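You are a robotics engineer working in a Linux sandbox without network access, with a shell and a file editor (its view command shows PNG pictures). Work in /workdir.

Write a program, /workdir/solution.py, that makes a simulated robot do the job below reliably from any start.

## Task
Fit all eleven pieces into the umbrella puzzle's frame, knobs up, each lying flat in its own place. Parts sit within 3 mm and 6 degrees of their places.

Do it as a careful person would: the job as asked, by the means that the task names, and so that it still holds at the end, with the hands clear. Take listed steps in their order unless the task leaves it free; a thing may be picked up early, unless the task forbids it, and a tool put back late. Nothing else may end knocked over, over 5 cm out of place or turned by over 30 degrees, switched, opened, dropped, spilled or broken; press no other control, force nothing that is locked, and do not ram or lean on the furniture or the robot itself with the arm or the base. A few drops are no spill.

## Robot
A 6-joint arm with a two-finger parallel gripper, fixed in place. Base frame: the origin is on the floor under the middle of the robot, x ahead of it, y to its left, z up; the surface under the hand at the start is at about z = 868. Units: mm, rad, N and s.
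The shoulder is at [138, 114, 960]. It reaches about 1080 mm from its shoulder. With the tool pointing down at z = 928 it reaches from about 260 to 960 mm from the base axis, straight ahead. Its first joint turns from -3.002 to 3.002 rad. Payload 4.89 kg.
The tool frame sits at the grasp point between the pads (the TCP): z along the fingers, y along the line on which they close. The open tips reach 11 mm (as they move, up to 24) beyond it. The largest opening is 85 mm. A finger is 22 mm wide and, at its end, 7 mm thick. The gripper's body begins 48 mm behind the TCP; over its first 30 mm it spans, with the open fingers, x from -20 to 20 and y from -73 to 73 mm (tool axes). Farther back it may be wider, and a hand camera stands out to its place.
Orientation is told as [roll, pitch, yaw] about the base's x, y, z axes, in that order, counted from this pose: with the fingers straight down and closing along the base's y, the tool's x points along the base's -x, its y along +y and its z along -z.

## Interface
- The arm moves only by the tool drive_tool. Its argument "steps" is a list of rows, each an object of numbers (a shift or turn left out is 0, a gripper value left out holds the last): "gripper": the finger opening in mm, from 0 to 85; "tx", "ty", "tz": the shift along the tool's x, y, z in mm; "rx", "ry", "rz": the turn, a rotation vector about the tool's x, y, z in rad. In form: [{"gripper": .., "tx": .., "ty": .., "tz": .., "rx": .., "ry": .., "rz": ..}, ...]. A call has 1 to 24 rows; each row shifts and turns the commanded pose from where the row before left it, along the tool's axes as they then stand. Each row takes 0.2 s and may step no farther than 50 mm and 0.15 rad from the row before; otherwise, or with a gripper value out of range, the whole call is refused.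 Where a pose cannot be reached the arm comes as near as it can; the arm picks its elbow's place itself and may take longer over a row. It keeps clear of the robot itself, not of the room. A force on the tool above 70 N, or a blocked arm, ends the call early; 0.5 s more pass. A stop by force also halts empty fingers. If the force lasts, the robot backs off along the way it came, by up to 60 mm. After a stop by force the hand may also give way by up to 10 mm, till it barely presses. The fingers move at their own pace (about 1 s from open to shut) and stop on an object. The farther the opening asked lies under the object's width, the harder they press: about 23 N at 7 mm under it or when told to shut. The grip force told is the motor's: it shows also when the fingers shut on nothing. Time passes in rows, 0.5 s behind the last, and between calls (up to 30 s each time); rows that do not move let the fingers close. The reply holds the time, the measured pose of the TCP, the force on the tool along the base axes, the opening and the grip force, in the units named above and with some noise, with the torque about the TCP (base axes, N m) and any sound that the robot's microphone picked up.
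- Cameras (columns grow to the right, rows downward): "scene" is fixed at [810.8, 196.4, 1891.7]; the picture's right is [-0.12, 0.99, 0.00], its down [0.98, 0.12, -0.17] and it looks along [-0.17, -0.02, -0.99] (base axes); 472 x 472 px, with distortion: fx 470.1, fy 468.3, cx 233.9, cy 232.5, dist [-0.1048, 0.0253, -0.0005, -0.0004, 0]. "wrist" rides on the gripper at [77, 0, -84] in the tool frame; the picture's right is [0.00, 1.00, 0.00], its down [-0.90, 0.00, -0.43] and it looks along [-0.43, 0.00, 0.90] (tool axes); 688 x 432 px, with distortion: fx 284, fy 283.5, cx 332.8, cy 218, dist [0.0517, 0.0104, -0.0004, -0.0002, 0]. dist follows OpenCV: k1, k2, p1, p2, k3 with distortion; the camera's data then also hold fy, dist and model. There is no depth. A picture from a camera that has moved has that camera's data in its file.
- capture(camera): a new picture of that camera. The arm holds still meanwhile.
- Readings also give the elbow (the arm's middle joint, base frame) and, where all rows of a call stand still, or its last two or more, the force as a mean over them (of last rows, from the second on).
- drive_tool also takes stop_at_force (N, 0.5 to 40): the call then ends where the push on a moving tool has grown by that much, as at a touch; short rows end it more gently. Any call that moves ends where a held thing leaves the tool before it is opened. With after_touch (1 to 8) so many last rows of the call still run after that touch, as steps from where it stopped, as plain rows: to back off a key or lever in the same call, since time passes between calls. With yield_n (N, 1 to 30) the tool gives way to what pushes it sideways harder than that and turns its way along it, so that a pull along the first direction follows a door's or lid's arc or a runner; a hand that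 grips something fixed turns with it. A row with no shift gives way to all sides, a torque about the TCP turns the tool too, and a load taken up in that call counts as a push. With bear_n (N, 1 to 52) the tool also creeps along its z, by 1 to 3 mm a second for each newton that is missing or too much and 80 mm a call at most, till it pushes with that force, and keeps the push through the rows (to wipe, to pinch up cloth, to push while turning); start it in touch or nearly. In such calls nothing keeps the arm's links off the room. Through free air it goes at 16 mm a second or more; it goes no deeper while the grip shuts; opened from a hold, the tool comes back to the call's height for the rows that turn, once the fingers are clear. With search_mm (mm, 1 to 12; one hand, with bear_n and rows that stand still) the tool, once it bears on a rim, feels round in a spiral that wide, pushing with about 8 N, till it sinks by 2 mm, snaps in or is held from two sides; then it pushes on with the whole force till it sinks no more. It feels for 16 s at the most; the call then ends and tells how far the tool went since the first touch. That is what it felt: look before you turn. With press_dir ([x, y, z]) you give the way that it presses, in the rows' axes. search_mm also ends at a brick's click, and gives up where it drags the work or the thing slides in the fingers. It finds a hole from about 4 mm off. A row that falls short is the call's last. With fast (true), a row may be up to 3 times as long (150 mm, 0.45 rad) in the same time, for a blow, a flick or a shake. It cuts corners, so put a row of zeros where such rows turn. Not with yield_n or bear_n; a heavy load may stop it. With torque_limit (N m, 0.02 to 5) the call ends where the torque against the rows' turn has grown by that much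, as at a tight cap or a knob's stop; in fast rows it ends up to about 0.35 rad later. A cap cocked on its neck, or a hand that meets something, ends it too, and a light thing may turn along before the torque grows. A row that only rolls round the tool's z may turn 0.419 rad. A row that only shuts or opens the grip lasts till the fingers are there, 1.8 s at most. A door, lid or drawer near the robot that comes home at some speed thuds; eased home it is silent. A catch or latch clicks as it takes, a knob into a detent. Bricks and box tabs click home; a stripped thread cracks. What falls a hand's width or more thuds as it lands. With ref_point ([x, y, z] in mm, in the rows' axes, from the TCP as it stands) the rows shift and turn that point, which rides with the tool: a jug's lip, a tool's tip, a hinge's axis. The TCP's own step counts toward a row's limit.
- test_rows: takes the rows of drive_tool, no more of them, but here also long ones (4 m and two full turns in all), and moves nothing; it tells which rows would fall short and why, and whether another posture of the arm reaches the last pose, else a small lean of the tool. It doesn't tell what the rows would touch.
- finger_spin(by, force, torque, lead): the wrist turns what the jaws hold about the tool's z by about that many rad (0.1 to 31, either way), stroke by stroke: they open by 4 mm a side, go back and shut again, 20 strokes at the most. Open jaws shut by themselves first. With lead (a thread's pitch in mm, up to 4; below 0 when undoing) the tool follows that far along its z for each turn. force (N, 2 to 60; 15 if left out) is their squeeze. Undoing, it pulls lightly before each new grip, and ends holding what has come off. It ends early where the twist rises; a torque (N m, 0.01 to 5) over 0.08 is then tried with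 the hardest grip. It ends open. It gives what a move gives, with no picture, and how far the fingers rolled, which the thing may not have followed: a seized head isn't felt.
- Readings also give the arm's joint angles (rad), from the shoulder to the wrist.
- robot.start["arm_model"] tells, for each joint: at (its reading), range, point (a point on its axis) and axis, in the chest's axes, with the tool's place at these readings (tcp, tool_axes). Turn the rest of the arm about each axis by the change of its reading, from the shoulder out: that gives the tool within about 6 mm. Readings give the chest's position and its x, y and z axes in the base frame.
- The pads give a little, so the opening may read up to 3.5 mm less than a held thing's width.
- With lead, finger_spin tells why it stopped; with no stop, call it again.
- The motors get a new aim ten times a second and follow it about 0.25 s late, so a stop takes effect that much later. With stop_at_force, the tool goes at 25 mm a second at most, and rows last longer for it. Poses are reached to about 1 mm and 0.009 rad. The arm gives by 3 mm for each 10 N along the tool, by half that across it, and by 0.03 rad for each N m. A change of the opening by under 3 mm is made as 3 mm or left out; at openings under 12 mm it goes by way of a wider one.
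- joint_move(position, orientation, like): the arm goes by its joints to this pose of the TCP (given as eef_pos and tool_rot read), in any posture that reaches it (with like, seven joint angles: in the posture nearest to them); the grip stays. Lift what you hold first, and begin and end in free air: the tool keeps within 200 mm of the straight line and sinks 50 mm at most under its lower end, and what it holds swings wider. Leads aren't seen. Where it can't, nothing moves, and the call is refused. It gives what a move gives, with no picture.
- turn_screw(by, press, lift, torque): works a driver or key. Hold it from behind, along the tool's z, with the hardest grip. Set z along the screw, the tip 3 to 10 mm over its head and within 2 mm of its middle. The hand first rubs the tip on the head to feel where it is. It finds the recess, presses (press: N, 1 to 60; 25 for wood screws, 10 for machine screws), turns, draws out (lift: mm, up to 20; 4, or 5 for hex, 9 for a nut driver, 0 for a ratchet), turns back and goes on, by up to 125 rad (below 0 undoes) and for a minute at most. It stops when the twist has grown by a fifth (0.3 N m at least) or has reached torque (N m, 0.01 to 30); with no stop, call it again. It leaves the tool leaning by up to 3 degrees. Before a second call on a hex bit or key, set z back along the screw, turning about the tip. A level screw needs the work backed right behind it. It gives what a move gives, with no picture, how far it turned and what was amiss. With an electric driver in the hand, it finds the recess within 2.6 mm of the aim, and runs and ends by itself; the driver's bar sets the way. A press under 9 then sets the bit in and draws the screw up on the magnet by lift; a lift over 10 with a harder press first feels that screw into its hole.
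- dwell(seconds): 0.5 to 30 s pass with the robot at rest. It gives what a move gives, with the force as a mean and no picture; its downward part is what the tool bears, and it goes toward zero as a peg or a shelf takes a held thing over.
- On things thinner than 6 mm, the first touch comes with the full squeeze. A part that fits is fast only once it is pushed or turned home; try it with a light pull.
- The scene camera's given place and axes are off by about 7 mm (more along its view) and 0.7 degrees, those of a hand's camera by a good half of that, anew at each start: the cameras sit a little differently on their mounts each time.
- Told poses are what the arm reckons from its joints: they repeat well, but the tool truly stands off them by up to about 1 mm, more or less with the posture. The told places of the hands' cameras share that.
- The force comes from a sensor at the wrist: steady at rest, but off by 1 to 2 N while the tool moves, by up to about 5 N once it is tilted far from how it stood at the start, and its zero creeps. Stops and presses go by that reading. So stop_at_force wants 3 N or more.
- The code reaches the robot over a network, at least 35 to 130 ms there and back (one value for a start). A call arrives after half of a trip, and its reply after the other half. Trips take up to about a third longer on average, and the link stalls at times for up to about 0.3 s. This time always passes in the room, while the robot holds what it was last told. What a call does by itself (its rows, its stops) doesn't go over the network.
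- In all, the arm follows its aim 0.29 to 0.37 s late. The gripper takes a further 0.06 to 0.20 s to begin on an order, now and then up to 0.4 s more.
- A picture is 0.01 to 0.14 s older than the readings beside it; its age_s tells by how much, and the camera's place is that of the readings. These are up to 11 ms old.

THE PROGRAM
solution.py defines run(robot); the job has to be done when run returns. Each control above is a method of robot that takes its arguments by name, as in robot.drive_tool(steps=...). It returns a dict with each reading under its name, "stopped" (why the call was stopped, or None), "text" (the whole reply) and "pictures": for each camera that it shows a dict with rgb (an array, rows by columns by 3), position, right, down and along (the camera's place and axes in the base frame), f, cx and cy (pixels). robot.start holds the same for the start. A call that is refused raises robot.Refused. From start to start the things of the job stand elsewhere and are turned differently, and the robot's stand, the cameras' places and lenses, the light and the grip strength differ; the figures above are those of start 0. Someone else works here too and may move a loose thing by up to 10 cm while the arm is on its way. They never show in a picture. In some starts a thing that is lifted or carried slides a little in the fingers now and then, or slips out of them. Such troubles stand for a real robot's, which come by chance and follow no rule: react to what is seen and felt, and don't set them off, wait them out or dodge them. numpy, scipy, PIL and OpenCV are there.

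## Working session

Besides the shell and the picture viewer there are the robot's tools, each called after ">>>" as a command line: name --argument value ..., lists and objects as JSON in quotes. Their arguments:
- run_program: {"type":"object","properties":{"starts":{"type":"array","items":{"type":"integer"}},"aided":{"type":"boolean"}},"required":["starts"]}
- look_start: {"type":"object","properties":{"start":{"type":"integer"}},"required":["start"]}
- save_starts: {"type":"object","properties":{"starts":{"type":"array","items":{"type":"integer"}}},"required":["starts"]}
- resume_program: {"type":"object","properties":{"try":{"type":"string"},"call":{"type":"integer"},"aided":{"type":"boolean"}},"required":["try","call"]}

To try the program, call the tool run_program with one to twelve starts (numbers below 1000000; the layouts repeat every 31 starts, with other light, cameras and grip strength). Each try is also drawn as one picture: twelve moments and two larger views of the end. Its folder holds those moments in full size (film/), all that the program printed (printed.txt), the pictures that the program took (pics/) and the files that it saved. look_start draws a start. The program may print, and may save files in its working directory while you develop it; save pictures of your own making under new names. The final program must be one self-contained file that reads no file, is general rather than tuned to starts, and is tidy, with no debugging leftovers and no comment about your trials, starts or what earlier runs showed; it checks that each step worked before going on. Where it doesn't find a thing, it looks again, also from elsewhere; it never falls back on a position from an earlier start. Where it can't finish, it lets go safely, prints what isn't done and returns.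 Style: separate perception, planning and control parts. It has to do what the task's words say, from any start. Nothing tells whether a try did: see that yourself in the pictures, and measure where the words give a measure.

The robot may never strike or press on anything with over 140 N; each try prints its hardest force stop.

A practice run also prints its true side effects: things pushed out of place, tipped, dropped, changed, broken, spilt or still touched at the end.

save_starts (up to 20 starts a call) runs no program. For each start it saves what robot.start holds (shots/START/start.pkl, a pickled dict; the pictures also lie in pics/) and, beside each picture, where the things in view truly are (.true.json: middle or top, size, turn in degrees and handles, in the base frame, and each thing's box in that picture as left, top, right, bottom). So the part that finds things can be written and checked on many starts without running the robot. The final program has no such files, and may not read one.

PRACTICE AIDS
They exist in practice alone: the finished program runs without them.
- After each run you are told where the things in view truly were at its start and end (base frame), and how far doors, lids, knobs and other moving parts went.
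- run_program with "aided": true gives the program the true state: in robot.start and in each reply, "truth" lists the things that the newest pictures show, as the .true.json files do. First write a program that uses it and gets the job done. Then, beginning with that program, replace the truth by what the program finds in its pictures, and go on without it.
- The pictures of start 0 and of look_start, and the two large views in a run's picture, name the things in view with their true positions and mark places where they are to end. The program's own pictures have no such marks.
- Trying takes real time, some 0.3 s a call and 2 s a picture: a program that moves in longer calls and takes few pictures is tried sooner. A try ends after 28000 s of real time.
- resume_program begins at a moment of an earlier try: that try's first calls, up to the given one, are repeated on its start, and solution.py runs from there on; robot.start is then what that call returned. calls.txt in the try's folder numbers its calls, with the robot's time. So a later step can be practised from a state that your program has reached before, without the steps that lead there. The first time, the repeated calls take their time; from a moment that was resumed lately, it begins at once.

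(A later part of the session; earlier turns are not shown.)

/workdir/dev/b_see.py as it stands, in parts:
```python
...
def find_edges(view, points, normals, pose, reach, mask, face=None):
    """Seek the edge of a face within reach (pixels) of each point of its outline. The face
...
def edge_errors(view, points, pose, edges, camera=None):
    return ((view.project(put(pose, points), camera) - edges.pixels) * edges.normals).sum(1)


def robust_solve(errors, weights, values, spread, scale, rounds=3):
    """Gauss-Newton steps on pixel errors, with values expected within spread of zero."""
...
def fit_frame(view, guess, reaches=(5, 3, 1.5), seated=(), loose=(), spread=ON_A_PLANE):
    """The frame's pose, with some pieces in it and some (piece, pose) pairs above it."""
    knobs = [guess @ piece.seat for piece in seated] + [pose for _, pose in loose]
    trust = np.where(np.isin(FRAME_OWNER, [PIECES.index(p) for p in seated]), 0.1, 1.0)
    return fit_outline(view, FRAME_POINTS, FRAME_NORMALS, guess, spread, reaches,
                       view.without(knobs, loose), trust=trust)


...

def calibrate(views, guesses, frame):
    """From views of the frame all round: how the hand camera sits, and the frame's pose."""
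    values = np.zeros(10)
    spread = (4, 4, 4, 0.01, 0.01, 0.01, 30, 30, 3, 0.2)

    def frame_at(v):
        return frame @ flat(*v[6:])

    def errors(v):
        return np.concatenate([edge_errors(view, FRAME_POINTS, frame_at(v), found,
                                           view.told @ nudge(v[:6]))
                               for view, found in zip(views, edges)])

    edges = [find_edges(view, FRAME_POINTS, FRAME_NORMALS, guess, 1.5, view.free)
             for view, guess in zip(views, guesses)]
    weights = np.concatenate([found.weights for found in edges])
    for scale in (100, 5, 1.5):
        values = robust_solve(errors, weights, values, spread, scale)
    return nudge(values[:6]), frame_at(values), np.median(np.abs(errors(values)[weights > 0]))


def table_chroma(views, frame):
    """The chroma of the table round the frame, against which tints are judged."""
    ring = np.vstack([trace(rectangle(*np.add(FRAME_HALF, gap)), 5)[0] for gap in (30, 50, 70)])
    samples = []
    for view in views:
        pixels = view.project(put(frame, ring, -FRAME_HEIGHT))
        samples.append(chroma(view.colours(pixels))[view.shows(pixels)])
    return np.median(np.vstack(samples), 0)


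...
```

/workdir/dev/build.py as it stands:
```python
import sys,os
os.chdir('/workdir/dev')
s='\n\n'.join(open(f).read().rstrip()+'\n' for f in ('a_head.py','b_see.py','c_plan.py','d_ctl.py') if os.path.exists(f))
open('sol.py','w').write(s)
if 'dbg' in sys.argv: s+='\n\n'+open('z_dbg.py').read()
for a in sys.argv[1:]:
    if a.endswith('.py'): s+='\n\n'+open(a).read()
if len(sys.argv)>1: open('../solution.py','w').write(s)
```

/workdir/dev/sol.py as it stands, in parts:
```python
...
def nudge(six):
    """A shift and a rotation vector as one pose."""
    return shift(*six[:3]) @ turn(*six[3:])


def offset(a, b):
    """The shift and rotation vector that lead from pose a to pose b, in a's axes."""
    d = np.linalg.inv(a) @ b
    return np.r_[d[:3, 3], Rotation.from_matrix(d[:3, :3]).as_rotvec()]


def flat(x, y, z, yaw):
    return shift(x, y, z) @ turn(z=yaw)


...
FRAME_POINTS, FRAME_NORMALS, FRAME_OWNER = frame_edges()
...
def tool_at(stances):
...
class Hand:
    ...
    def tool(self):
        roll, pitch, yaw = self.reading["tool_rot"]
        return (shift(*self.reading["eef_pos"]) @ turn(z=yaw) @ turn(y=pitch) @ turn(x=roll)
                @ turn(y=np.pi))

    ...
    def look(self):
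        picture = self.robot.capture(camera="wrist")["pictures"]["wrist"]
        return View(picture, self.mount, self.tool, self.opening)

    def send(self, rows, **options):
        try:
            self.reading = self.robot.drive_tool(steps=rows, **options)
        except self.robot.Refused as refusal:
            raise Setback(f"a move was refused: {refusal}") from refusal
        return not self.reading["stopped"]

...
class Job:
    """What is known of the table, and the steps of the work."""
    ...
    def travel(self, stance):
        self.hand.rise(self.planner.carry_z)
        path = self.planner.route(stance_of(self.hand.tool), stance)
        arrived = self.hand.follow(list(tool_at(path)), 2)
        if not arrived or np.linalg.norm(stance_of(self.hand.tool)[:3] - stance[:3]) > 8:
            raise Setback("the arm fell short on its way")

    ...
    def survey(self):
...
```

View /tmp/m.png

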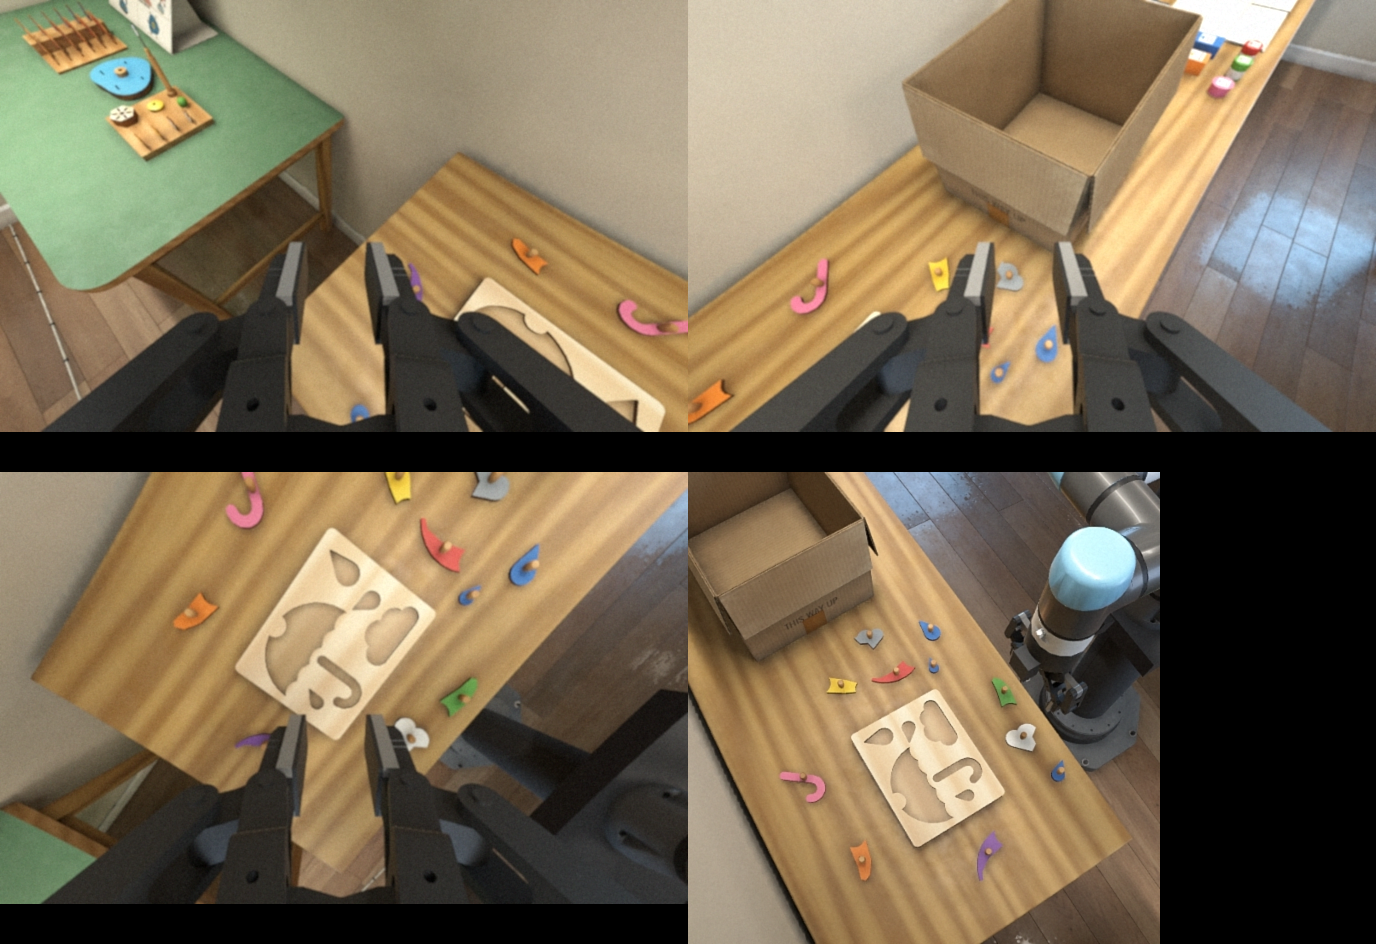

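```bash
cd /workdir/runs && ls; for d in 004* 005* 006* 007*; do echo == $d; tail -32 $d/solution.py | cut -c1-220; head -c 2500 $d/printed.txt; done | head -220
```

```text
003_start5
004_start12
004_start27
004_start5
005_start5
006_start5
007_start5
008_start6
== 004_start12
    def save(s):
        pickle.dump(s.log,open('log.pkl','wb'))
def run(robot):
    a=A(robot)
    T=robot.start['truth']
    f=[t for t in T if t['name']=='puzzle frame'][0]
    c=np.array(f['centre'])
    a.go(a.p+[0,0,50])
    a.go([600,100,a.p[2]])
    for yaw in (0,1.4,2.6,1.4,0,-1.4,-2.6,-1.4):
        R=Rz(yaw)@R0
        a.go([c[0],c[1],1000]+Rz(yaw)@[50,0,0],R)
        r=a.snap('frame')
    for yaw in (-1.5,0,1.5):
      for dx in (-60,0,60):
        for dy in (-55,55):
            p=np.array([c[0]+dx,c[1]+dy,920])+Rz(yaw)@[55,0,0]
            if np.hypot(p[0]-60,p[1])>885: continue
            a.go(p,Rz(yaw)@R0)
            a.snap('frameclose')
    k=-1
    for t in T:
        if 'piece' in t['name']:
            k+=1
            p=np.array(t['centre'])
            if p[1]<c[1]-185: continue
            for yaw,off in ((-1.5,60),(0,77),(0,20),(1.5,40)):
                q=np.array([p[0],p[1],915])+Rz(yaw)@[off,0,0]
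                if np.hypot(q[0]-60,q[1])>885: continue
                a.go(q,Rz(yaw)@R0)
                a.snap('p%d'%k)
    a.save()
== 004_start27
    def save(s):
        pickle.dump(s.log,open('log.pkl','wb'))
def run(robot):
    a=A(robot)
    T=robot.start['truth']
    f=[t for t in T if t['name']=='puzzle frame'][0]
    c=np.array(f['centre'])
    a.go(a.p+[0,0,50])
    a.go([600,100,a.p[2]])
    for yaw in (0,1.4,2.6,1.4,0,-1.4,-2.6,-1.4):
        R=Rz(yaw)@R0
        a.go([c[0],c[1],1000]+Rz(yaw)@[50,0,0],R)
        r=a.snap('frame')
    for yaw in (-1.5,0,1.5):
      for dx in (-60,0,60):
        for dy in (-55,55):
            p=np.array([c[0]+dx,c[1]+dy,920])+Rz(yaw)@[55,0,0]
            if np.hypot(p[0]-60,p[1])>885: continue
            a.go(p,Rz(yaw)@R0)
            a.snap('frameclose')
    k=-1
    for t in T:
        if 'piece' in t['name']:
            k+=1
            p=np.array(t['centre'])
            if p[1]<c[1]-185: continue
            for yaw,off in ((-1.5,60),(0,77),(0,20),(1.5,40)):
                q=np.array([p[0],p[1],915])+Rz(yaw)@[off,0,0]
                if np.hypot(q[0]-60,q[1])>885: continue
                a.go(q,Rz(yaw)@R0)
                a.snap('p%d'%k)
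    a.save()
== 004_start5
    def save(s):
        pickle.dump(s.log,open('log.pkl','wb'))
def run(robot):
    a=A(robot)
    T=robot.start['truth']
    f=[t for t in T if t['name']=='puzzle frame'][0]
    c=np.array(f['centre'])
    a.go(a.p+[0,0,50])
    a.go([600,100,a.p[2]])
    for yaw in (0,1.4,2.6,1.4,0,-1.4,-2.6,-1.4):
        R=Rz(yaw)@R0
        a.go([c[0],c[1],1000]+Rz(yaw)@[50,0,0],R)
        r=a.snap('frame')
    for yaw in (-1.5,0,1.5):
      for dx in (-60,0,60):
        for dy in (-55,55):
            p=np.array([c[0]+dx,c[1]+dy,920])+Rz(yaw)@[55,0,0]
            if np.hypot(p[0]-60,p[1])>885: continue
            a.go(p,Rz(yaw)@R0)
            a.snap('frameclose')
    k=-1
    for t in T:
        if 'piece' in t['name']:
            k+=1
            p=np.array(t['centre'])
            if p[1]<c[1]-185: continue
            for yaw,off in ((-1.5,60),(0,77),(0,20),(1.5,40)):
                q=np.array([p[0],p[1],915])+Rz(yaw)@[off,0,0]
                if np.hypot(q[0]-60,q[1])>885: continue
                a.go(q,Rz(yaw)@R0)
                a.snap('p%d'%k)
    a.save()
== 005_start5
    a=A(robot)
    a.go(a.p+[0,0,50])
    a.go([600,100,a.p[2]])
    def show(t,p,R): print(t,np.round(a.p-p,1),np.round(Rot.from_matrix(a.R@R.T).as_rotvec()*1000).astype(int),end=' | ')
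    for p,R in (([700,100,930],R0),([850,-30,930],Rz(2)@R0@Ry(0.3))):
        p=np.array(p,float)
        for i in range(5):
            a.go(p,R); show('c',p,R)
        print()
        for i in range(3):
            a.r=robot.drive_tool(steps=[{'tx':0}]); show('z',p,R)
        print()
        for d in ([0,0,-2],[0.2,0,0],[-0.2,0,0],[0,0.2,0],[0,-0.2,0],[0,0,2]):
            for i in range(5):
                t=R.T@d; p=p+d
                a.r=robot.drive_tool(steps=[dict(tx=t[0],ty=t[1],tz=t[2])]); show('',p,R)
            print(d)
    for g in (0,12,24,40):
        a.go([600,60,930],R0,g=g);a.go([600,60,898],R0,g=g)
        r=robot.drive_tool(steps=[dict(tz=0.6)]*20,stop_at_force=3); a.r=r
        print(g,r['eef_pos'],r['ft_force'],r['stopped'],r['grip_width'])
        r=robot.dwell(seconds=1); print(r['eef_pos'],r['ft_force'])
    a.go([600,60,940],R0,g=12)
    for q in ([717,70],[748,20]):
        a.go(q+[940],R0);a.go(q+[910],R0)
        r=robot.drive_tool(steps=[dict(tz=0.6)]*24,stop_at_force=3); a.r=r
        print(q,r['eef_pos'],r['ft_force'],r['stopped'],r['grip_width'])
        a.go(q+[940],R0)
    print(r['text'])
    a.go([700,100,1100],Rz(1.57)@R0@Ry(-1.2),g=20)
    a.snap('s','scene')
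    a.save()
c [0.4 0.1 0.7] [ 0  2 -1] | c [ 0.6  0.  -0.4] [ 0  0 -1] | c [-0.5 -0.4  0.5] [ 0  0 -1] | c [ 0.5  0.2 -0.5] [ 0  0 -1] | c [-1.1  0.4  0.3] [ 0  0 -1] | 
z [-1.   0.4  0.3] [ 0  0 -1] | z [-1.   0.4  0.3] [ 0  0 -1] | z [-1.   0.4  0.3] [ 0  0 -1] | 
 [-0.9  0.3  0.5] [ 0  0 -1] |  [-0.7  0.   0.5] [ 0  0 -1] |  [-0.6 -0.2  0.3] [ 0  0 -1] |  [-0.6 -0.3  0.3] [ 0  0 -1] |  [-0.5  0.   0.5] [ 0  0 -1] | [0, 0, -2]
 [-0.7  0.   0.5] [ 0  0 -1] |  [-0.2  0.4  0.5] [ 0  0 -1] |  [-0.4  0.4  0.5] [ 0  0 -1] |  [-0.6  0.4  0.5] [ 0  0 -1] |  [-0.8  0.4  0.5] [ 0  0 -1] | [0.2, 0, 0]
 [-0.6  0.4  0.5] [ 0  0 -1] |  [-0.4  0.4  0.5] [ 0  0 -1] |  [-0.2  0.4  0.5] [ 0  0 -1] |  [0.  0.4 0.5] [ 0  0 -1] |  [-0.7 -0.1  0.4] [ 0  0 -1] | [-0.2, 0, 0]
 [-0.7 -0.3  0.4] [ 0  0 -1] |  [-0.7 -0.5  0.4] [ 0  0 -1] |  [-0.3  0.8  0.3] [ 0  0 -1] |  [-0.3  0.6  0.3] [ 0  0 -1] |  [-0.3  0.4  0.3] [ 0  0 -1] | [0, 0.2, 0]
 [-0.3  0.6  0.3] [ 0  0 -1] |  [-0.3  0.8  0.3] [ 0  0 -1] |  [-0.3  1.   0.3] [ 0  0 -1] |  [0.2 0.2 0.4] [ 0  0 -1] |  [-0.6 -0.1  0.4] [ 0  0 -1] | [0, -0.2, 0]
 [-0.7 -0.2  0.3] [ 0  0 -1] |  [-0.8 -0.1  0.3] [ 0  0 -1] |  [-0.6 -0.1  0.5] [ 0  0 -1] |  [-0.5 -0.1  0.4] [ 0  0 -1] |  [-0.7  0.2  0.6] [ 0  0 -1] | [0, 0, 2]
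c [1.5 0.3 0.1] [ 2 -3 12] | c [-0.2  1.2  0.1] [-3  3  1] | c [-0.3 -0.6  0. ] [ 1 -6 -8] | c [ 0.7  0.1 -0.1] [4 7 3] | c [-0.4 -0.4  0.1] [ 0 -5  3] | 
z [-0.6 -0.3  0. ] [ 0 -5  3] | z [-0.6 -0.3  0. ] [ 0 -5  3] | z [-0.6 -0.3  0. ] [ 0 -5  3] | 
 [-0.3 -0.5 -0.2] [ 0 -5  3] |  [-0.3 -0.3  0. ] [ 2 -4  3] |  [-0.6 -0.4  0.3] [ 0 -5  3] |  [-0.3 -0.2 -0.1] [ 0 -5  3] |  [-0.5 -0.3  0.5] [ 0 -5  3] | [0, 0, -2]
 [-0.7 -0.3  0.3] [ 0 -5  3] |  [-0.2  0.4  0.2] [ 0 -5  3] |  [-0.4  0.4  0.1] [ 0 -5  3] |  [-0.6  0.4  0.1] [ 0 -5  3] |  [-0.8  0.4  0.1] [ 0 -5  3] | [0.2, 0, 0]
 [-0.6  0.4  0.1] [ 0 -5  3] |  [-0.4  0.4  0.1] [ 0 -5  3] |  [-0.2  0.4  0.1] [ 0 -5  3] |  [0.  0.4 0.1] [ 0 -5  3] |  [-0.6 -0.5  0.1] [ 0 -5  3] | [-0.2, 0, 0]
 [-0.6 -0.7  0.1] [ 0 -5  3] |  [-0.4  0.6  0.2] [ 0 -5  3] |  [-0.4  0.3  0.2] [ 0 -5  3] |  [-0.4  0.1  0.2] [ 0 -5  3] |  [-0.4 -0.1  0.2] [ 0 -5  3] | [0, 0.2, 0]
 [-0.4  0.1  0.2] [ 0 -5  3] |  [-0.4  0.3  0.2] [ 0 -5  3] |  [-0.4  0.5  0.2] [ 0 -5  3] |  [-0.4  0.7  0.2] [ 0 -5  3] |  [-0.4 -0.4  0. ] [ 0 -5  3] | [0, -0.2, 0]
 [-0.8 -0.2  0.1] [ 0 -5  3] |  [-0.7 -0.4  0.2] [ 0 -5  3] |  [-0.5 -0.4  0.3] [ 0 -5  3] |  [-0.6 -0.3  0.3] [ 0 -5  3] |  [-0.6 -0.4  0.4] [ 0 -5  3] | [0, 0, 2]
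== 006_start5
            C[0]=p
        a.r=robot.drive_tool(steps=rows,**kw)
        return np.r_[a.p-C[0],Rot.from_matrix(a.R@C[1].T).as_rotvec()*1000]
    def rep(t,E):
        E=np.array(E); print(t,'mean',E.mean(0).round(2),'sd',E.std(0).round(2),file=out); print('   ',' '.join('%.1f,%.1f,%.1f,%.0f'%(e[0],e[1],e[2],e[5]) for e in E),file=out)
    rep('up',[path([(a.p+[0,0,50],R0)]),path([([600,100,1200],R0)])])
    rng=np.random.default_rng(0)
    p=np.array([800,100,940.]);R=Rz(1)@R0@Ry(0.3)
    rep('go',[path([(p,R)]),path([(p,R)]),path([(p,R)])])
    rep('updown',[path([(p+[0,0,1.5*(i%2==0)],R)]) for i in range(14)])
    rep('updown slow',[path([(p+[0,0,1.5*(i%2==0)],R)],stop_at_force=3) for i in range(14)])
    rep('updown 8',[path([(p+[0,0,8*(i%2==0)],R)],stop_at_force=3) for i in range(14)])
    rep('updown lat',[path([(p+[*rng.uniform(-.6,.6,2),1.5*(i%2==0)],R)]) for i in range(14)])
    rep('bounce lat',[path([(p+[0,0,3],R),(p+[*rng.uniform(-.6,.6,2),0],R)]) for i in range(14)])
    rep('rot small',[path([(p+[0,0,1.5*(i%2==0)],Rz(0.002*i)@R)]) for i in range(14)])
    rep('rot big',[path([(p+[0,0,1.5*(i%2==0)],Rz(0.03*(i%2))@R)]) for i in range(14)])
    rep('rot bounce',[path([(p+[0,0,3],Rz(.04)@R),(p,Rz(0.002*i)@R)]) for i in range(14)])
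    rep('big',[path([(p+[*rng.uniform(-100,0,2),0],Rz(rng.uniform(-1,1))@R)]) for i in range(14)])
    out.close()
    # grips
    T=robot.start['truth']; P=[t for t in T if 'piece' in t['name']]
    for k,kn,yaw,lean in ((2,[0.3,-.7],0,0.),(4,[5.45,-3],0.5,0.35),(9,[2.6,1.2],2.6,0.6),(6,[1.4,-3.8],0,0.35)):
        t=P[k]; g=np.array([*t['centre'][:2],887.])+Rz(np.radians(t['yaw']))@[*kn,0]
        R=Rz(yaw)@R0@Ry(lean); d=(11-11*np.sin(lean))/np.cos(lean)
        p=g-R[:,2]*(24.2-d)
        path([(p+[0,0,50],R)]); a.r=robot.drive_tool(steps=[dict(gripper=26)]); a.snap('pre')
        path([(p,R)],stop_at_force=4); a.snap('at')
        a.r=robot.drive_tool(steps=[dict(gripper=0)]); a.snap('shut'); print(a.r['grip_width'],a.r['finger_force'],a.r['ft_force'])
        path([(p+[0,0,35],R)]); a.snap('up')
        path([(p+[0,0,.5],R)]); a.r=robot.drive_tool(steps=[dict(gripper=18)]); print(a.r['grip_width'])
        path([(p+[0,0,50],R)]); a.snap('post')
    a.save()
12.0 33.1 [-0.4, 0.1, -0.2]
18.4
11.6 32.6 [-0.4, 0.0, 0.4]
18.4
12.0 32.7 [0.3, 1.5, 0.1]
17.6
12.0 33.1 [-0.1, -0.2, 0.5]
18.4
== 007_start5
    def save(s):
        pickle.dump(s.log,open('log.pkl','wb'))
def run(robot):
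    np.set_printoptions(suppress=True,linewidth=250)
    a=A(robot)
    out=open('out.txt','w')
    C=[a.p,a.R]
    def path(poses,extra=0,**kw):
        rows=[]
        for p,R in poses:
            p=np.array(p,float)
            d=p-C[0]; w=Rot.from_matrix(C[1].T@R).as_rotvec()
            n=int(max(1,np.ceil(np.linalg.norm(d)/45),np.ceil(np.linalg.norm(w)/0.14)))
            for i in range(n):
                rows.append(dict(zip(['tx','ty','tz','rx','ry','rz'],map(float,list(C[1].T@d/n)+list(w/n))))); C[1]=C[1]@Rot.from_rotvec(w/n).as_matrix()
            C[0]=p
        a.r=robot.drive_tool(steps=rows+[{'tx':0}]*extra,**kw)
        return a.p
    path([(a.p+[0,0,50],R0)]);path([([600,100,1200],R0)])
    p=np.array([800,100,940.]);R=Rz(1)@R0@Ry(0.45)
    path([(p,R)],2);p0=path([(p,R)])
    def rep(t,E):
        E=np.array(E)-p0; print(t,file=out)
        for k in range(3): print('  ',' '.join('%d'%round(10*e) for e in E[:,k]),file=out)
    ramp=np.r_[np.arange(0,1.5,.1),np.arange(1.5,0,-.1)]
    rep('x',[path([(p+[x,0,2.4*(i%2==0)],R)]) for i,x in enumerate(ramp)])
    rep('y',[path([(p+[0,x,2.4*(i%2==0)],R)]) for i,x in enumerate(ramp)])
    rep('x from side',[path([(p+[x+3,3,3],R),(p+[x,0,0],R)],1) for i,x in enumerate(ramp)])
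    rep('y from side',[path([(p+[3,x+3,3],R),(p+[0,x,0],R)],1) for i,x in enumerate(ramp)])
    rep('down 1',[path([(p+[0,0,-i],R)]) for i in range(20)])
```

```bash
cd /workdir/runs && tail -5 007*/solution.py; cat 007*/out.txt; cat 006*/out.txt | cut -c1-330
```

```text
    rep('x from side',[path([(p+[x+3,3,3],R),(p+[x,0,0],R)],1) for i,x in enumerate(ramp)])
    rep('y from side',[path([(p+[3,x+3,3],R),(p+[0,x,0],R)],1) for i,x in enumerate(ramp)])
    rep('down 1',[path([(p+[0,0,-i],R)]) for i in range(20)])
    rep('up 2.4',[path([(p+[0,0,-20+i*2.4],R)]) for i in range(20)])
    out.close()
x
   -3 2 8 8 9 8 10 13 12 20 21 18 19 22 20 19 18 20 19 21 19 21 9 11 10 10 10 5 5 5
   0 2 6 4 5 5 -6 -3 -3 0 2 1 1 1 1 2 1 4 3 1 1 1 -4 -5 -4 -4 -4 6 4 5
   21 -2 19 0 22 0 21 0 23 0 24 2 25 2 24 4 24 0 24 2 23 2 24 4 27 4 25 -5 25 -7
y
   5 5 5 5 4 6 5 4 3 0 0 0 -2 0 -1 1 -2 -1 -2 -2 -1 1 3 3 5 6 4 3 3 5
   6 7 8 5 8 6 8 7 7 17 14 15 18 18 17 15 18 15 14 15 18 16 7 7 7 6 5 7 7 7
   26 -3 27 -3 26 -3 21 -1 20 0 22 0 21 2 21 0 23 2 22 0 21 1 21 -2 22 1 21 1 21 2
x from side
   2 5 9 8 10 9 15 15 14 18 18 18 25 21 22 27 28 26 25 21 18 18 18 18 17 16 20 18 14 13
   5 -2 1 0 0 0 2 1 0 0 -2 -1 4 4 2 6 5 3 4 11 9 9 9 6 6 6 9 8 16 12
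   2 -1 1 1 -7 -5 -6 -5 -5 -3 -3 -4 -5 -8 -6 -9 -6 -7 -8 -6 -9 -8 -5 -7 -7 -7 -7 -6 -2 -4
y from side
   12 12 6 10 10 10 10 9 8 7 10 8 8 13 11 4 7 7 8 8 7 15 15 14 16 15 15 21 18 18
   11 11 17 19 20 17 17 18 19 20 21 31 27 30 29 36 38 37 35 34 33 25 24 24 25 24 23 26 24 22
   -3 -11 -9 -11 -8 -8 -10 -9 -9 -11 -13 -7 -8 -9 -10 -10 -9 -6 -13 -12 -10 -19 -16 -14 -10 -10 -10 -12 -14 -12
down 1
   18 20 18 16 18 19 19 19 19 17 16 19 18 19 18 19 17 18 18 19
   22 23 22 22 20 23 21 23 23 22 22 21 23 22 22 24 22 22 21 21
   -13 -23 -34 -45 -55 -65 -74 -82 -96 -105 -115 -126 -136 -146 -145 -165 -174 -185 -195 -195
up 2.4
   18 18 18 19 17 15 17 17 15 16 17 16 19 17 18 18 17 17 21 22
   23 22 24 21 21 23 21 22 22 23 21 23 22 21 20 23 21 23 22 23
   -214 -184 -160 -140 -111 -92 -69 -40 -19 4 33 57 76 106 126 148 178 198 221 250
up mean [-0.35  0.5  -0.5  -0.   -1.   -1.  ] sd [0.25 0.4  0.3  0.   1.   0.  ]
    -0.1,0.1,-0.2,-1 -0.6,0.9,-0.8,-1
go mean [-0.73  0.7   0.07 -2.07  1.71 -0.77] sd [0.09 0.14 0.19 0.46 2.13 1.35]
    -0.6,0.9,-0.2,1 -0.8,0.6,0.2,-1 -0.8,0.6,0.2,-2
updown mean [-0.77  0.76  0.   -1.68  1.08 -2.  ] sd [0.11 0.13 0.27 0.   0.   0.  ]
    -0.7,0.7,-0.4,-2 -0.5,0.6,0.2,-2 -0.7,0.7,-0.3,-2 -0.7,0.7,0.2,-2 -0.8,0.7,-0.4,-2 -0.7,0.6,0.3,-2 -0.9,0.7,-0.2,-2 -0.8,0.7,0.1,-2 -0.9,0.9,-0.1,-2 -0.7,0.9,0.1,-2 -0.9,0.7,-0.2,-2 -0.8,1.0,0.3,-2 -0.9,1.0,-0.1,-2 -0.8,0.8,0.5,-2
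updown slow mean [-0.5   0.53 -0.22 -1.88  1.04 -1.96] sd [0.22 0.25 0.29 0.49 0.52 0.15]
    -0.9,1.0,-0.1,-2 -0.7,0.8,0.2,-2 -0.9,0.9,-0.1,-2 -0.2,0.0,-0.4,-2 -0.7,0.5,-0.2,-2 -0.3,0.4,-0.6,-1 -0.5,0.4,0.0,-2 -0.3,0.2,-0.6,-2 -0.5,0.5,0.0,-2 -0.3,0.5,-0.7,-2 -0.5,0.4,0.2,-2 -0.4,0.5,-0.5,-2 -0.3,0.6,0.0,-2 -0.5,0.7,-0.3,-2
updown 8 mean [-0.49  0.56 -0.2  -2.85  0.86 -1.75] sd [0.16 0.34 0.28 0.75 1.14 0.29]
    -0.4,0.6,-0.4,-1 -0.3,0.5,0.0,-2 -0.6,0.8,-0.6,-2 -0.2,0.7,-0.1,-2 -0.6,1.0,-0.7,-2 -0.4,0.8,0.1,-2 -0.8,0.9,-0.5,-1 -0.6,0.8,-0.1,-1 -0.7,0.6,0.3,-1 -0.6,0.9,-0.3,-2 -0.3,0.0,-0.1,-2 -0.4,0.1,-0.3,-1 -0.4,0.2,0.1,-1 -0.5,0.0,-0.2,-2
updown lat mean [-0.73  0.21  0.   -2.34  0.86 -1.83] sd [0.4  0.21 0.29 0.69 0.97 0.27]
    -1.0,0.5,-0.3,-2 -1.0,0.3,0.2,-1 -0.3,0.1,-0.5,-2 -0.0,0.4,0.1,-2 -0.1,0.2,-0.2,-2 -0.6,-0.1,0.1,-1 -0.8,-0.2,-0.4,-2 -1.1,0.5,0.3,-1 -1.3,0.2,-0.2,-2 -0.5,0.4,0.4,-2 -1.2,0.2,0.0,-1 -0.9,0.0,0.5,-2 -0.8,0.3,0.0,-2 -0.6,0.2,0.0,-2
bounce lat mean [-0.65  0.41 -0.18 -1.9   0.74 -1.87] sd [0.3  0.28 0.16 0.42 0.66 0.24]
    -0.9,0.4,0.0,-1 -0.9,0.8,-0.2,-2 -0.3,0.4,-0.3,-2 -0.8,0.9,-0.2,-2 -0.8,0.2,-0.5,-2 -1.1,0.3,-0.1,-2 -0.7,0.5,-0.1,-2 -0.7,0.5,-0.3,-2 -1.1,0.6,-0.1,-1 -0.4,0.2,0.0,-2 -0.2,-0.1,-0.1,-2 -0.4,0.0,-0.3,-2 -0.6,0.2,-0.4,-2 -0.2,0.6,0.1,-1
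rot small mean [-0.41  0.23 -0.16 -2.19  0.4  -0.17] sd [0.14 0.2  0.17 0.5  0.85 2.56]
    -0.7,-0.1,-0.1,-2 -0.6,-0.1,-0.1,-4 -0.4,0.1,0.0,4 -0.5,0.1,-0.3,1 -0.5,0.2,-0.1,-0 -0.3,0.2,-0.5,-3 -0.5,0.2,0.1,5 -0.3,0.5,-0.3,2 -0.3,0.3,0.0,1 -0.3,0.2,-0.3,-2 -0.2,0.3,0.0,-3 -0.3,0.5,-0.1,2 -0.3,0.2,-0.1,1 -0.5,0.6,-0.4,-2
rot big mean [-1.13  0.02  0.07 -2.35  0.01  0.95] sd [0.2  0.09 0.27 0.48 0.76 2.05]
    -0.7,0.1,-0.3,4 -1.0,0.1,0.2,-1 -0.8,-0.1,0.0,3 -1.3,0.0,0.4,-1 -1.1,0.0,-0.2,3 -1.3,-0.1,0.4,-1 -1.1,0.0,0.0,3 -1.4,0.0,0.3,-2 -1.1,0.1,-0.1,3 -1.4,-0.1,0.3,-2 -1.1,0.0,-0.3,3 -1.1,0.0,0.4,1 -1.1,0.1,-0.3,3 -1.3,0.2,0.2,1
rot bounce mean [-0.99  0.16 -0.16 -1.45  0.91  2.43] sd [0.27 0.21 0.12 0.59 0.37 2.32]
    -1.0,0.5,0.0,3 -1.0,0.3,0.0,1 -1.1,0.3,-0.1,5 -1.1,0.2,-0.3,1 -1.2,0.3,-0.2,6 -1.2,0.3,-0.2,-0 -1.2,0.3,-0.2,6 -1.1,0.2,-0.4,5 -1.1,0.1,-0.2,3 -1.0,0.0,-0.3,1 -1.0,0.0,-0.1,1 -0.1,0.3,0.0,1 -0.8,-0.2,-0.2,3 -1.0,-0.3,-0.1,-2
big mean [-0.99  0.07 -0.19 -0.67  1.41  2.62] sd [0.35 0.31 0.4  2.45 2.82 2.47]
    -0.4,-0.2,0.3,3 -0.9,-0.1,-0.1,4 -1.1,-0.0,0.2,4 -0.9,0.3,0.5,-0 -0.6,0.3,0.1,1 -1.3,0.5,0.0,5 -1.1,-0.2,0.2,-1 -1.5,0.8,-0.6,7 -1.0,0.1,-0.7,5 -0.5,0.1,-0.3,6 -1.1,-0.0,-0.3,-0 -1.0,-0.0,-0.6,2 -1.7,-0.5,-0.7,0 -0.7,0.0,-0.6,1
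```

```bash
cd /workdir/dev && python3 - <<'EOF'
s=open('b_see.py').read()
a=s.index('def calibrate'); b=s.index('def table_chroma')
s=s[:a]+'''def calibrate(views, guesses, frame):
    """From views of the frame all round: how the hand camera sits, the frame's pose, and the
    error left in pixels. The arm may stand a little off its told pose in each view."""
    spread = np.r_[4, 4, 4, 0.01, 0.01, 0.01, 30, 30, 3, 0.2,
                   np.tile(np.repeat((0.4, 0.0008), 3), len(views))]
    values = np.zeros(len(spread))

    def frame_at(v):
        return frame @ flat(*v[6:10])

    def errors(v):
        return np.concatenate([
            edge_errors(view, FRAME_POINTS, frame_at(v), found, view.told @ nudge(v[:6] + own))
            for view, found, own in zip(views, edges, v[10:].reshape(-1, 6))])

    edges = [find_edges(view, FRAME_POINTS, FRAME_NORMALS, guess, 1.5, view.free)
             for view, guess in zip(views, guesses)]
    weights = 8 * np.concatenate([found.weights for found in edges])
    for scale in (100, 5, 1):
        values = robust_solve(errors, weights, values, spread, scale)
    return nudge(values[:6]), frame_at(values), np.median(np.abs(errors(values)[weights > 0]))


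'''+s[b:]
open('b_see.py','w').write(s)
EOF
cat > x1.py <<'EOF'
def _run(robot):
    j=Job(robot); j.survey(); h=j.hand
    out=open('out.txt','w')
    j.travel(np.r_[j.frame[0,3]+20,j.frame[1,3]-30,j.planner.carry_z,1.0,0.45])
    def pos():
        v=h.look(); f=fit_frame(v,j.frame,(4,1.5,1.5),spread=(20,20,20,.1,.1,.1))
        return j.frame@np.linalg.inv(f.pose)@v.told@Ci
    v=h.look(); Ci=np.linalg.inv(v.told)@v.tool
    P=[pos()]; R=h.tool[:3,:3]
    def row(d): return dict(zip(('tx','ty','tz'),(R.T@np.array(d,float)).tolist()))
    def test(name,calls):
        E=[]
        for rows,kw in calls:
            r0=h.tool
            try: h.send([row(d) for d in rows],**kw)
            except Setback as e: print(name,e,file=out); return
            p=pos(); E.append(np.r_[(p-P[0])[:3,3]-np.sum(rows,0),(h.tool-r0)[:3,3]-np.sum(rows,0)]); P[0]=p
        print(name,file=out); E=np.array(E)
        for k in range(6): print('  ','xyzXYZ'[k],' '.join('%4d'%round(100*e) for e in E[:,k]),file=out)
    z=(0,0,0);a=np.array((1.7,1.7,1.7))
    test('A bounce settle',[([a,-a,z],{})]*10)
    test('B bounce',[([a,-a],{})]*10)
    test('C slow .6',[([(0,0,-.6)]*13,dict(stop_at_force=3)),([(0,0,7.8)],{})]*5)
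    test('D slow 8',[([(0,0,-8)],dict(stop_at_force=3)),([(0,0,8)],{})]*5)
    test('E x1.3',[([(1.3,0,0)],{})]*8+[([(-1.3,0,0)],{})]*8)
    test('F x.3 z2',[([(.3,0,2)],{}),([(.3,0,-2)],{})]*5)
    for nm,kw in (('yield',dict(yield_n=30)),('fast',dict(fast=True)),('ref',dict(ref_point=[0,0,20])),('stop',dict(stop_at_force=10)),('plain',{})):
        test('G .2 '+nm,[([(.2,0,0)],kw)]*5+[([(0,-.2,0)],kw)]*5)
    test('H yield down',[([(0,0,-2)]*4,dict(yield_n=30,stop_at_force=3)),([(0,0,8)],dict(yield_n=30))]*4)
    out.close()
EOF
python3 build.py dbg x1.py
```

```text
(no output)
```

>>> run_program --starts '[6]' --aided true

```text
start 6: the program ran to its end; ended at 229 s after 271 calls; force stops 0; side effects: none; picture: runs/009_start6/film.png
truly, at the start (base frame, mm): puzzle frame middle [719.0, 79.0, 875.0], turned -90.0 degrees; canopy piece middle [678.0, -114.0, 880.0], turned -62.0 degrees; canopy piece middle [902.0, 169.0, 880.0], turned -3.0 degrees; canopy piece middle [777.0, -142.0, 880.0], turned 54.0 degrees; canopy piece middle [511.0, 29.0, 880.0], turned 159.0 degrees; canopy piece middle [713.0, 274.0, 880.0], turned -90.0 degrees; handle piece middle [936.0, -3.0, 880.0], turned -127.0 degrees; cloud piece middle [534.0, 122.0, 880.0], turned 134.0 degrees; cloud piece middle [678.0, -212.0, 880.0], turned -155.0 degrees; large raindrop piece middle [568.0, -162.0, 880.0], turned -152.0 degrees; medium raindrop piece middle [516.0, 214.0, 880.0], turned 66.0 degrees; small raindrop piece middle [604.0, -89.0, 880.0], turned -166.0 degrees; first bench drawer middle [656.0, 62.0, 695.0], slid to 0.0 (shut 0.0, open 360.0)
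truly, at the end (base frame, mm): puzzle frame middle [719.0, 79.0, 875.0], turned -90.0 degrees; canopy piece middle [678.0, -114.0, 880.0], turned -62.0 degrees; canopy piece middle [902.0, 169.0, 880.0], turned -3.0 degrees; canopy piece middle [777.0, -142.0, 880.0], turned 54.0 degrees; canopy piece middle [511.0, 29.0, 880.0], turned 159.0 degrees; canopy piece middle [713.0, 274.0, 880.0], turned -90.0 degrees; handle piece middle [936.0, -3.0, 880.0], turned -127.0 degrees; cloud piece middle [534.0, 122.0, 880.0], turned 134.0 degrees; cloud piece middle [678.0, -212.0, 880.0], turned -155.0 degrees; medium raindrop piece middle [516.0, 214.0, 880.0], turned 66.0 degrees
truly, parts that move: first bench drawer slides from 0 (shut) to 360 (open) mm: 0 at the start, 0 to 0 on the way, 0 at the end
```

```bash
cd /workdir/runs && cat 009*/out.txt; grep CAL 009*/trace.txt
```

```text
A bounce settle
   x    0   30    5  -27   -5   26   -9   -6   -7  -16
   y  -20   46    4  -56   20   16  -13    6  -20  -15
   z    7  -13   18   -7   -2  -28    6   24  -11   12
   X   10   20   10  -30    0   20  -10  -10    0  -10
   Y  -30   40   10  -50   10   20  -20   10  -20  -20
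   Z   10  -10   20  -10    0  -30   10   20  -10   10
B bounce
   x   44   -8   -8   -3   -3  -14   -8   20   25  -11
   y   61  -21  -19  -22    8   -7    5   14   36  -28
   z   12    1   26  -18  -21   -1  -11    4   -8   -6
   X   40  -10  -10  -10    0  -10    0   20   20  -10
   Y   80  -30  -20  -20   10  -10   10   20   20  -20
   Z   20  -10   30  -20  -20    0  -10    0    0  -10
C slow .6
   x   36    7   26  -15   78  -31   26  -12   60  -20
   y    6   74  -14    1   72    6   69   -2   75   -3
   z   41   13   46  -57   37  -21   69  -18   14   34
   X   40  -10   40  -10   60   10    0    0   50  -30
   Y  -10   40   30  -10   80   10   80  -30   90   10
   Z   40  -20   90  -60   30  -10   50  -30   50   20
D slow 8
   x   10  -20    5  -24   15   -8    1  -14   10  -14
   y   -2    0    0    0    0   -4   -1    4   -6    4
   z  -30   47  -27   11  -26   26   -4  -64   67  -78
   X   10  -10  -10  -10  -10   10  -10  -10   50  -40
   Y  -10  -10  -10    0  -10   30  -10    0  -10   20
   Z  -20   30  -20   10  -20    0   10  -40   70  -90
E x1.3
   x   14   24   15   -2  -38   10   18  -45   46   -8    3   48  -26   -6   44  -11
   y   37  -87   34   42  -59   44   32  -57   58  -40  -28   64  -43  -37   56  -38
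   z   95 -100   -1  106   -5   -2   11   -7    2   -9    0  -13   -3    5    2    2
   X   10   30  -10   20  -40   30  -10  -40   50  -10    0   50  -20  -20   30   20
   Y   30  -90   40   30  -60   40   10  -10   20  -50  -10   60  -40  -40   60  -30
   Z   90  -90  -30  120    0   10   10  -20  -30   10   20  -30    0    0  -10   30
F x.3 z2
   x  -19  -40   33  -35   63  -29  -31  -25   39   23
   y    4    4   88   -2  -56    3    0   -5  -32   93
   z    5  -15   13  -10   13   -4   21  -22   12   -8
   X  -40  -20   10  -30   90  -50  -20  -40   50   20
   Y   10    0   70    0  -40   10  -10    0  -40   90
   Z   10  -30   20    0   10  -30   50  -40    0   10
G .2 yield
   x  -18  -19   63  -20  -18   -2    1  -49   -2    2
   y   -3    1  -55    2    1   16   20  -67   22   22
   z   10    0   -8    9   -3    4   -3    6   -9    0
   X  -20  -20   80  -20  -20    0    0  -70    0    0
   Y    0    0  -40    0    0   20   20  -80   20   20
   Z   10    0    0   10    0    0    0  -20    0    0
G .2 fast
   x   65  -21  -18  -21   47   -4    1   -2  -49   -1
   y  -53    1   -2    2  -40   30   19   18  -68   22
   z   -6    9   -4    1  -85    3   -1   -1    8   -6
   X   70  -20  -20  -20   50    0  -10   10  -40  -10
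   Y  -50    0    0    0  -40   30   20   20  -70   20
   Z  -10   10    0    0  -70   10    0  -10    0  -10
G .2 ref
   x  -19   68  -21  -21  -23    1    1   87    1  -46
   y    1  -52    3    0    0   19   20  -31   22  -49
   z    1   -7    7    0   -1    1    0   -6    4   -2
   X  -20   60  -20  -20  -20    0    0   70    0  -30
   Y   10  -50    0    0    0   20   20  -50   20  -30
   Z   10  -20   10  -10    0    0   10  -10    0   20
G .2 stop
   x  -22  -20  -19   66  -17   -1    1    2   -1    0
   y   12    1    1  -54    1   20   18   23   18   22
   z  -10    0   -1   -3    3    0    0   -1    1    0
   X  -20  -20  -20   50  -20    0    0    0    0    0
   Y   20    0    0  -60   10   20   20   20   20   20
   Z  -20    0    0   10    0    0    0    0    0    0
G .2 plain
   x    8  -27  -17  -19  117  -54    5    0    1  -54
   y -109    8    0    2   36  -60   42   19   22  -66
   z   -3    7   -2   -1    5  -14   -9    3   -1    0
   X   20  -30  -20  -20  130  -60   10    0    0  -60
   Y -130   20    0  -10   40  -50   40   20   20  -80
   Z    0   10  -10    0   20  -50  -10   10    0    0
H yield down
   x   10  -11   20  -16    0   -6   65  -13
   y    2    6  -11   16    0    5  -31    3
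   z  -44   -3   15   32  -57    7   12    7
   X   20  -10   10    0  -20    0   70  -10
   Y   10    0    0   20    0    0  -30   10
   Z  -20  -30   10   30  -40   10   20  -10
 20 CAL 5 [-1.51 3.34 0.79 -0.27 0.08 0.12] (719.1 78.0 882.6 y-90.1 t0.0) 0.19
```

```bash
cd /workdir/dev && cat > x1.py <<'EOF'
def _run(robot):
    j=Job(robot); j.survey(); h=j.hand
    out=open('out.txt','w')
    j.travel(np.r_[j.frame[0,3]+20,j.frame[1,3]-30,j.planner.carry_z,1.0,0.45])
    def pos():
        v=h.look(); f=fit_frame(v,j.frame,(4,1.5,1.5),spread=(20,20,20,.1,.1,.1))
        return j.frame@np.linalg.inv(f.pose)@v.told@Ci
    v=h.look(); Ci=np.linalg.inv(v.told)@v.tool
    L=np.linalg.inv(tool_at([0,0,0,0,.45])); L[:3,3]=0   # level axes in tool axes
    P=[pos()@L]
    def row(d): 
        d=np.r_[d,np.zeros(6-len(d))]*[1,1,1,1/57.296,1/57.296,1/57.296]
        return dict(zip(('tx','ty','tz','rx','ry','rz'),offset(np.eye(4),L@nudge(d)@np.linalg.inv(L)).tolist()))
    def show(name,E):
        print(name,file=out); E=np.array(E)*[1,1,1,57.3,57.3,57.3]
        for k in range(6): print('  ','fsuRPY'[k],' '.join('%5d'%round(100*e) for e in E[:,k]),file=out)
    def meas():
        p=pos()@L; e=offset(P[0],p); P[0]=p; return e
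    def test(name,groups):
        E=[]
        for g in groups:
            for rows in g: h.send([row(d) for d in rows])
            E.append(meas())
        show(name,E)
    test('T1 vertical bounce',[[[(0,0,2),(0,0,-2)]]]*6)
    test('T1b int bounce',[[[(2,2,2),(-2,-2,-2)]]]*6)
    test('T2 dogleg one call side .35',[[[(0,0,0,0,0,2),(10,0,0,0,0,-2),(-10,0,0)]]]*6)
    test('T3 dogleg three calls side -.35',[[[(0,0,0,0,0,-2)],[(10,0,0,0,0,2)],[(-10,0,0)]]]*6)
    test('T4 bounce side .3',[[[(0,.3,2),(0,0,-2)]]]*8)
    test('T4 bounce fwd .3',[[[(.3,0,2),(0,0,-2)]]]*8)
    test('T4 bounce3 side -.3',[[[(0,0,2),(0,-.3,0),(0,0,-2)]]]*6)
    test('T5 roll .2',[[[(0,0,0,.2,0,0)]]]*6)
    test('T5 pitch .2',[[[(0,0,0,0,.2,0)]]]*6)
    test('T5 yaw .2',[[[(0,0,0,0,0,.2)]]]*6)
    test('T7 side 5.3',[[[(0,5.3,0)]],[[(0,-5,0)]]]*4)
    E=[];p=np.array(h.reading['eef_pos']);r=np.array(h.reading['tool_rot'])
    for d in [(0,0,0,0)]*2+[(.2,0,0,0)]*7+[(0,.2,0,0)]*7+[(0,0,0,.002)]*7:
        p=p+d[:3]; r=r+(0,0,d[3])
        try: h.reading=robot.joint_move(position=p.tolist(),orientation=r.tolist())
        except robot.Refused as e: print(e,file=out); break
        E.append(meas())
    if E: show('T6 joint',E)
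    print(h.reading['text'],file=out)
    out.close()
EOF
python3 build.py dbg x1.py
```

```text
(no output)
```

>>> run_program --starts '[6]' --aided true

```text
start 6: the program ran to its end; ended at 196 s after 225 calls; force stops 0; side effects: none; picture: runs/010_start6/film.png
truly, at the start (base frame, mm): puzzle frame middle [719.0, 79.0, 875.0], turned -90.0 degrees; canopy piece middle [678.0, -114.0, 880.0], turned -62.0 degrees; canopy piece middle [902.0, 169.0, 880.0], turned -3.0 degrees; canopy piece middle [777.0, -142.0, 880.0], turned 54.0 degrees; canopy piece middle [511.0, 29.0, 880.0], turned 159.0 degrees; canopy piece middle [713.0, 274.0, 880.0], turned -90.0 degrees; handle piece middle [936.0, -3.0, 880.0], turned -127.0 degrees; cloud piece middle [534.0, 122.0, 880.0], turned 134.0 degrees; cloud piece middle [678.0, -212.0, 880.0], turned -155.0 degrees; large raindrop piece middle [568.0, -162.0, 880.0], turned -152.0 degrees; medium raindrop piece middle [516.0, 214.0, 880.0], turned 66.0 degrees; small raindrop piece middle [604.0, -89.0, 880.0], turned -166.0 degrees; first bench drawer middle [656.0, 62.0, 695.0], slid to 0.0 (shut 0.0, open 360.0)
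truly, at the end (base frame, mm): puzzle frame middle [719.0, 79.0, 875.0], turned -90.0 degrees; canopy piece middle [678.0, -114.0, 880.0], turned -62.0 degrees; canopy piece middle [902.0, 169.0, 880.0], turned -3.0 degrees; canopy piece middle [777.0, -142.0, 880.0], turned 54.0 degrees; canopy piece middle [511.0, 29.0, 880.0], turned 159.0 degrees; canopy piece middle [713.0, 274.0, 880.0], turned -90.0 degrees; handle piece middle [936.0, -3.0, 880.0], turned -127.0 degrees; cloud piece middle [534.0, 122.0, 880.0], turned 134.0 degrees; cloud piece middle [678.0, -212.0, 880.0], turned -155.0 degrees; medium raindrop piece middle [516.0, 214.0, 880.0], turned 66.0 degrees
truly, parts that move: first bench drawer slides from 0 (shut) to 360 (open) mm: 0 at the start, 0 to 0 on the way, 0 at the end
```

```bash
cd /workdir/runs && cat 010*/out.txt
```

```text
T1 vertical bounce
   f    10     0    -2    -2    -1     0
   s   -63     4     9     6     3     6
   u     6    23    28   -34    -2   -12
   R    -3     1     0    -2     0     0
   P     0     1    -1    -1     0     1
   Y     1     0     0     1     0     0
T1b int bounce
   f    64   -28   -16    23   -14   -22
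   s    -2   -25    -6    32    -2   -24
   u    57   -31   -24    44    -2   -36
   R     1     0    -1     0     1     1
   P    -2     0     1    -1     0     1
   Y     0     0     0     1    -1     0
T2 dogleg one call side .35
   f    14   -12    35    10   -51     6
   s    99   -20    84   -25    72    -2
   u     4   -18     4    -9    27   -12
   R     0     3     5     2     8    -2
   P    -2    -1     1     0     9    -6
   Y   -26     9    28   -18   -14    10
T3 dogleg three calls side -.35
   f     0     9     8   -12   -20    58
   s   -18     7   -89   -34     1   -28
   u    -8    11    12    -7    -4    28
   R    -2     0    -2    -1    -1    -1
   P     1     0    -1    -1    -1     3
   Y    -1    -2    -2    -1     0     8
T4 bounce side .3
   f    -5    -3    -2   -14     1     1   -12     0
   s    -6    10     8    75    -3    87   -10     5
   u   -44    22   -15    88   -38    -4   -34    37
   R     1    -1    -1     1     2    -2     2     0
   P     2    -1     1    -2     0     0     0     1
   Y    -1     1     0     0     0     1    -1     1
T4 bounce fwd .3
   f     1    81   -15    84   -17    92   -26    75
   s     3     6     0    11    -6    16    -5    12
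   u     2   -55    17    -4   -20     7   -10   -32
   R     0    -1     0     0     1     0     0     0
   P     0     1    -2     0    -1     3    -2     2
   Y    -1     1    -1     0     0     1     0     0
T4 bounce3 side -.3
   f   -18     6    -2     5     4     0
   s    -2   -68     4    -5   -58  -100
   u    35   -25     3    11    15     2
   R    -1     2     0    -1     0     0
   P    -1     1    -1     0    -1     0
   Y    -1     0     0     0    -1     0
T5 roll .2
   f     0    -3     4    -1     2    -2
   s     4    83     6     0    -9     0
   u     7    -2     0    -3     5     3
   R     0    51     0     0    48     0
   P    -2     2     3    -1     1     0
   Y     0    -1     0     0     1     0
T5 pitch .2
   f    -3    11    -1    11     1    -2
   s    -2     9    -8     1    -2    -2
   u    -2    -9     7   -16    11    -6
   R     1    -3    -1     1    -1     1
   P    -1    50     0    52     0    -2
   Y    -1    -1     0    -1     0    -1
T5 yaw .2
   f     1     4    -8    -3    -7     1
   s     3     0    -6    -1    -6     2
   u     3    -4     4     0     4    -1
   R    -1    -3     1     0    52    -2
   P     1    52    -1    -1   -49     0
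   Y     1    52    -2     0    52     0
T7 side 5.3
   f   -14     7    -1    11    -4     6   -18    -8
   s   533  -535   506  -496   520  -419   519  -541
   u    -5   -14    14   -10    20   -12    -5   -15
   R    -4     6    -5     5    -6     3    -3     5
   P    -2     3    -2     2    -2     3    -2     1
   Y     0     0     1     0     0     0     1    -2
T6 joint
   f     2     2     1    -2    -1     8     0     2     0    -1   102    -1    -1    -2     2   103    -4    -2     0     2     1    -2     3
   s     4    -1     1    -1   -90    16     1     0     1     0     1     0    -4     1     2     6    -3    -2     2     8    -3     0     0
   u    22    -2    -1     2   -15    14     3    -1     1     1    -4     3     0     0    -1     3    -1     0     0    -1    -1     0     1
   R    -3     1     0     0     4    -2    -1     0    -1     0     1     0     2    -1     0    -2     1     1    -1     0     0     0     0
   P    -2     1     1    -2     3    -3     1     1     0     0     0     0     1    -1     1     0     0    -1     0     3     0    -1     1
   Y     0     0     0     1    -1     0     0     0     0     0    -1     1    -1     0     0     0     0     0     0    50     0     0     0
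time_s: 196.1
eef_pos: [745.3, 59.1, 948.2]
tool_rot: [0.025, 0.461, 1.036]
ft_force: [-0.9, -1.6, 0.1]
moment: [0.2, -0.14, -0.01]
grip_width: 26.5
finger_force: 0.0
joint angles: [0.019, 0.693, 0.0, 1.122, 1.538, 1.944, -0.96]
elbow: [331.0, 12.0, 1287.2]
chest position: [0.0, -0.2, 959.8]
chest axes: [[1.0, 0.0, 0.0], [0.0, 1.0, 0.0], [0.0, 0.0, 1.0]]
```

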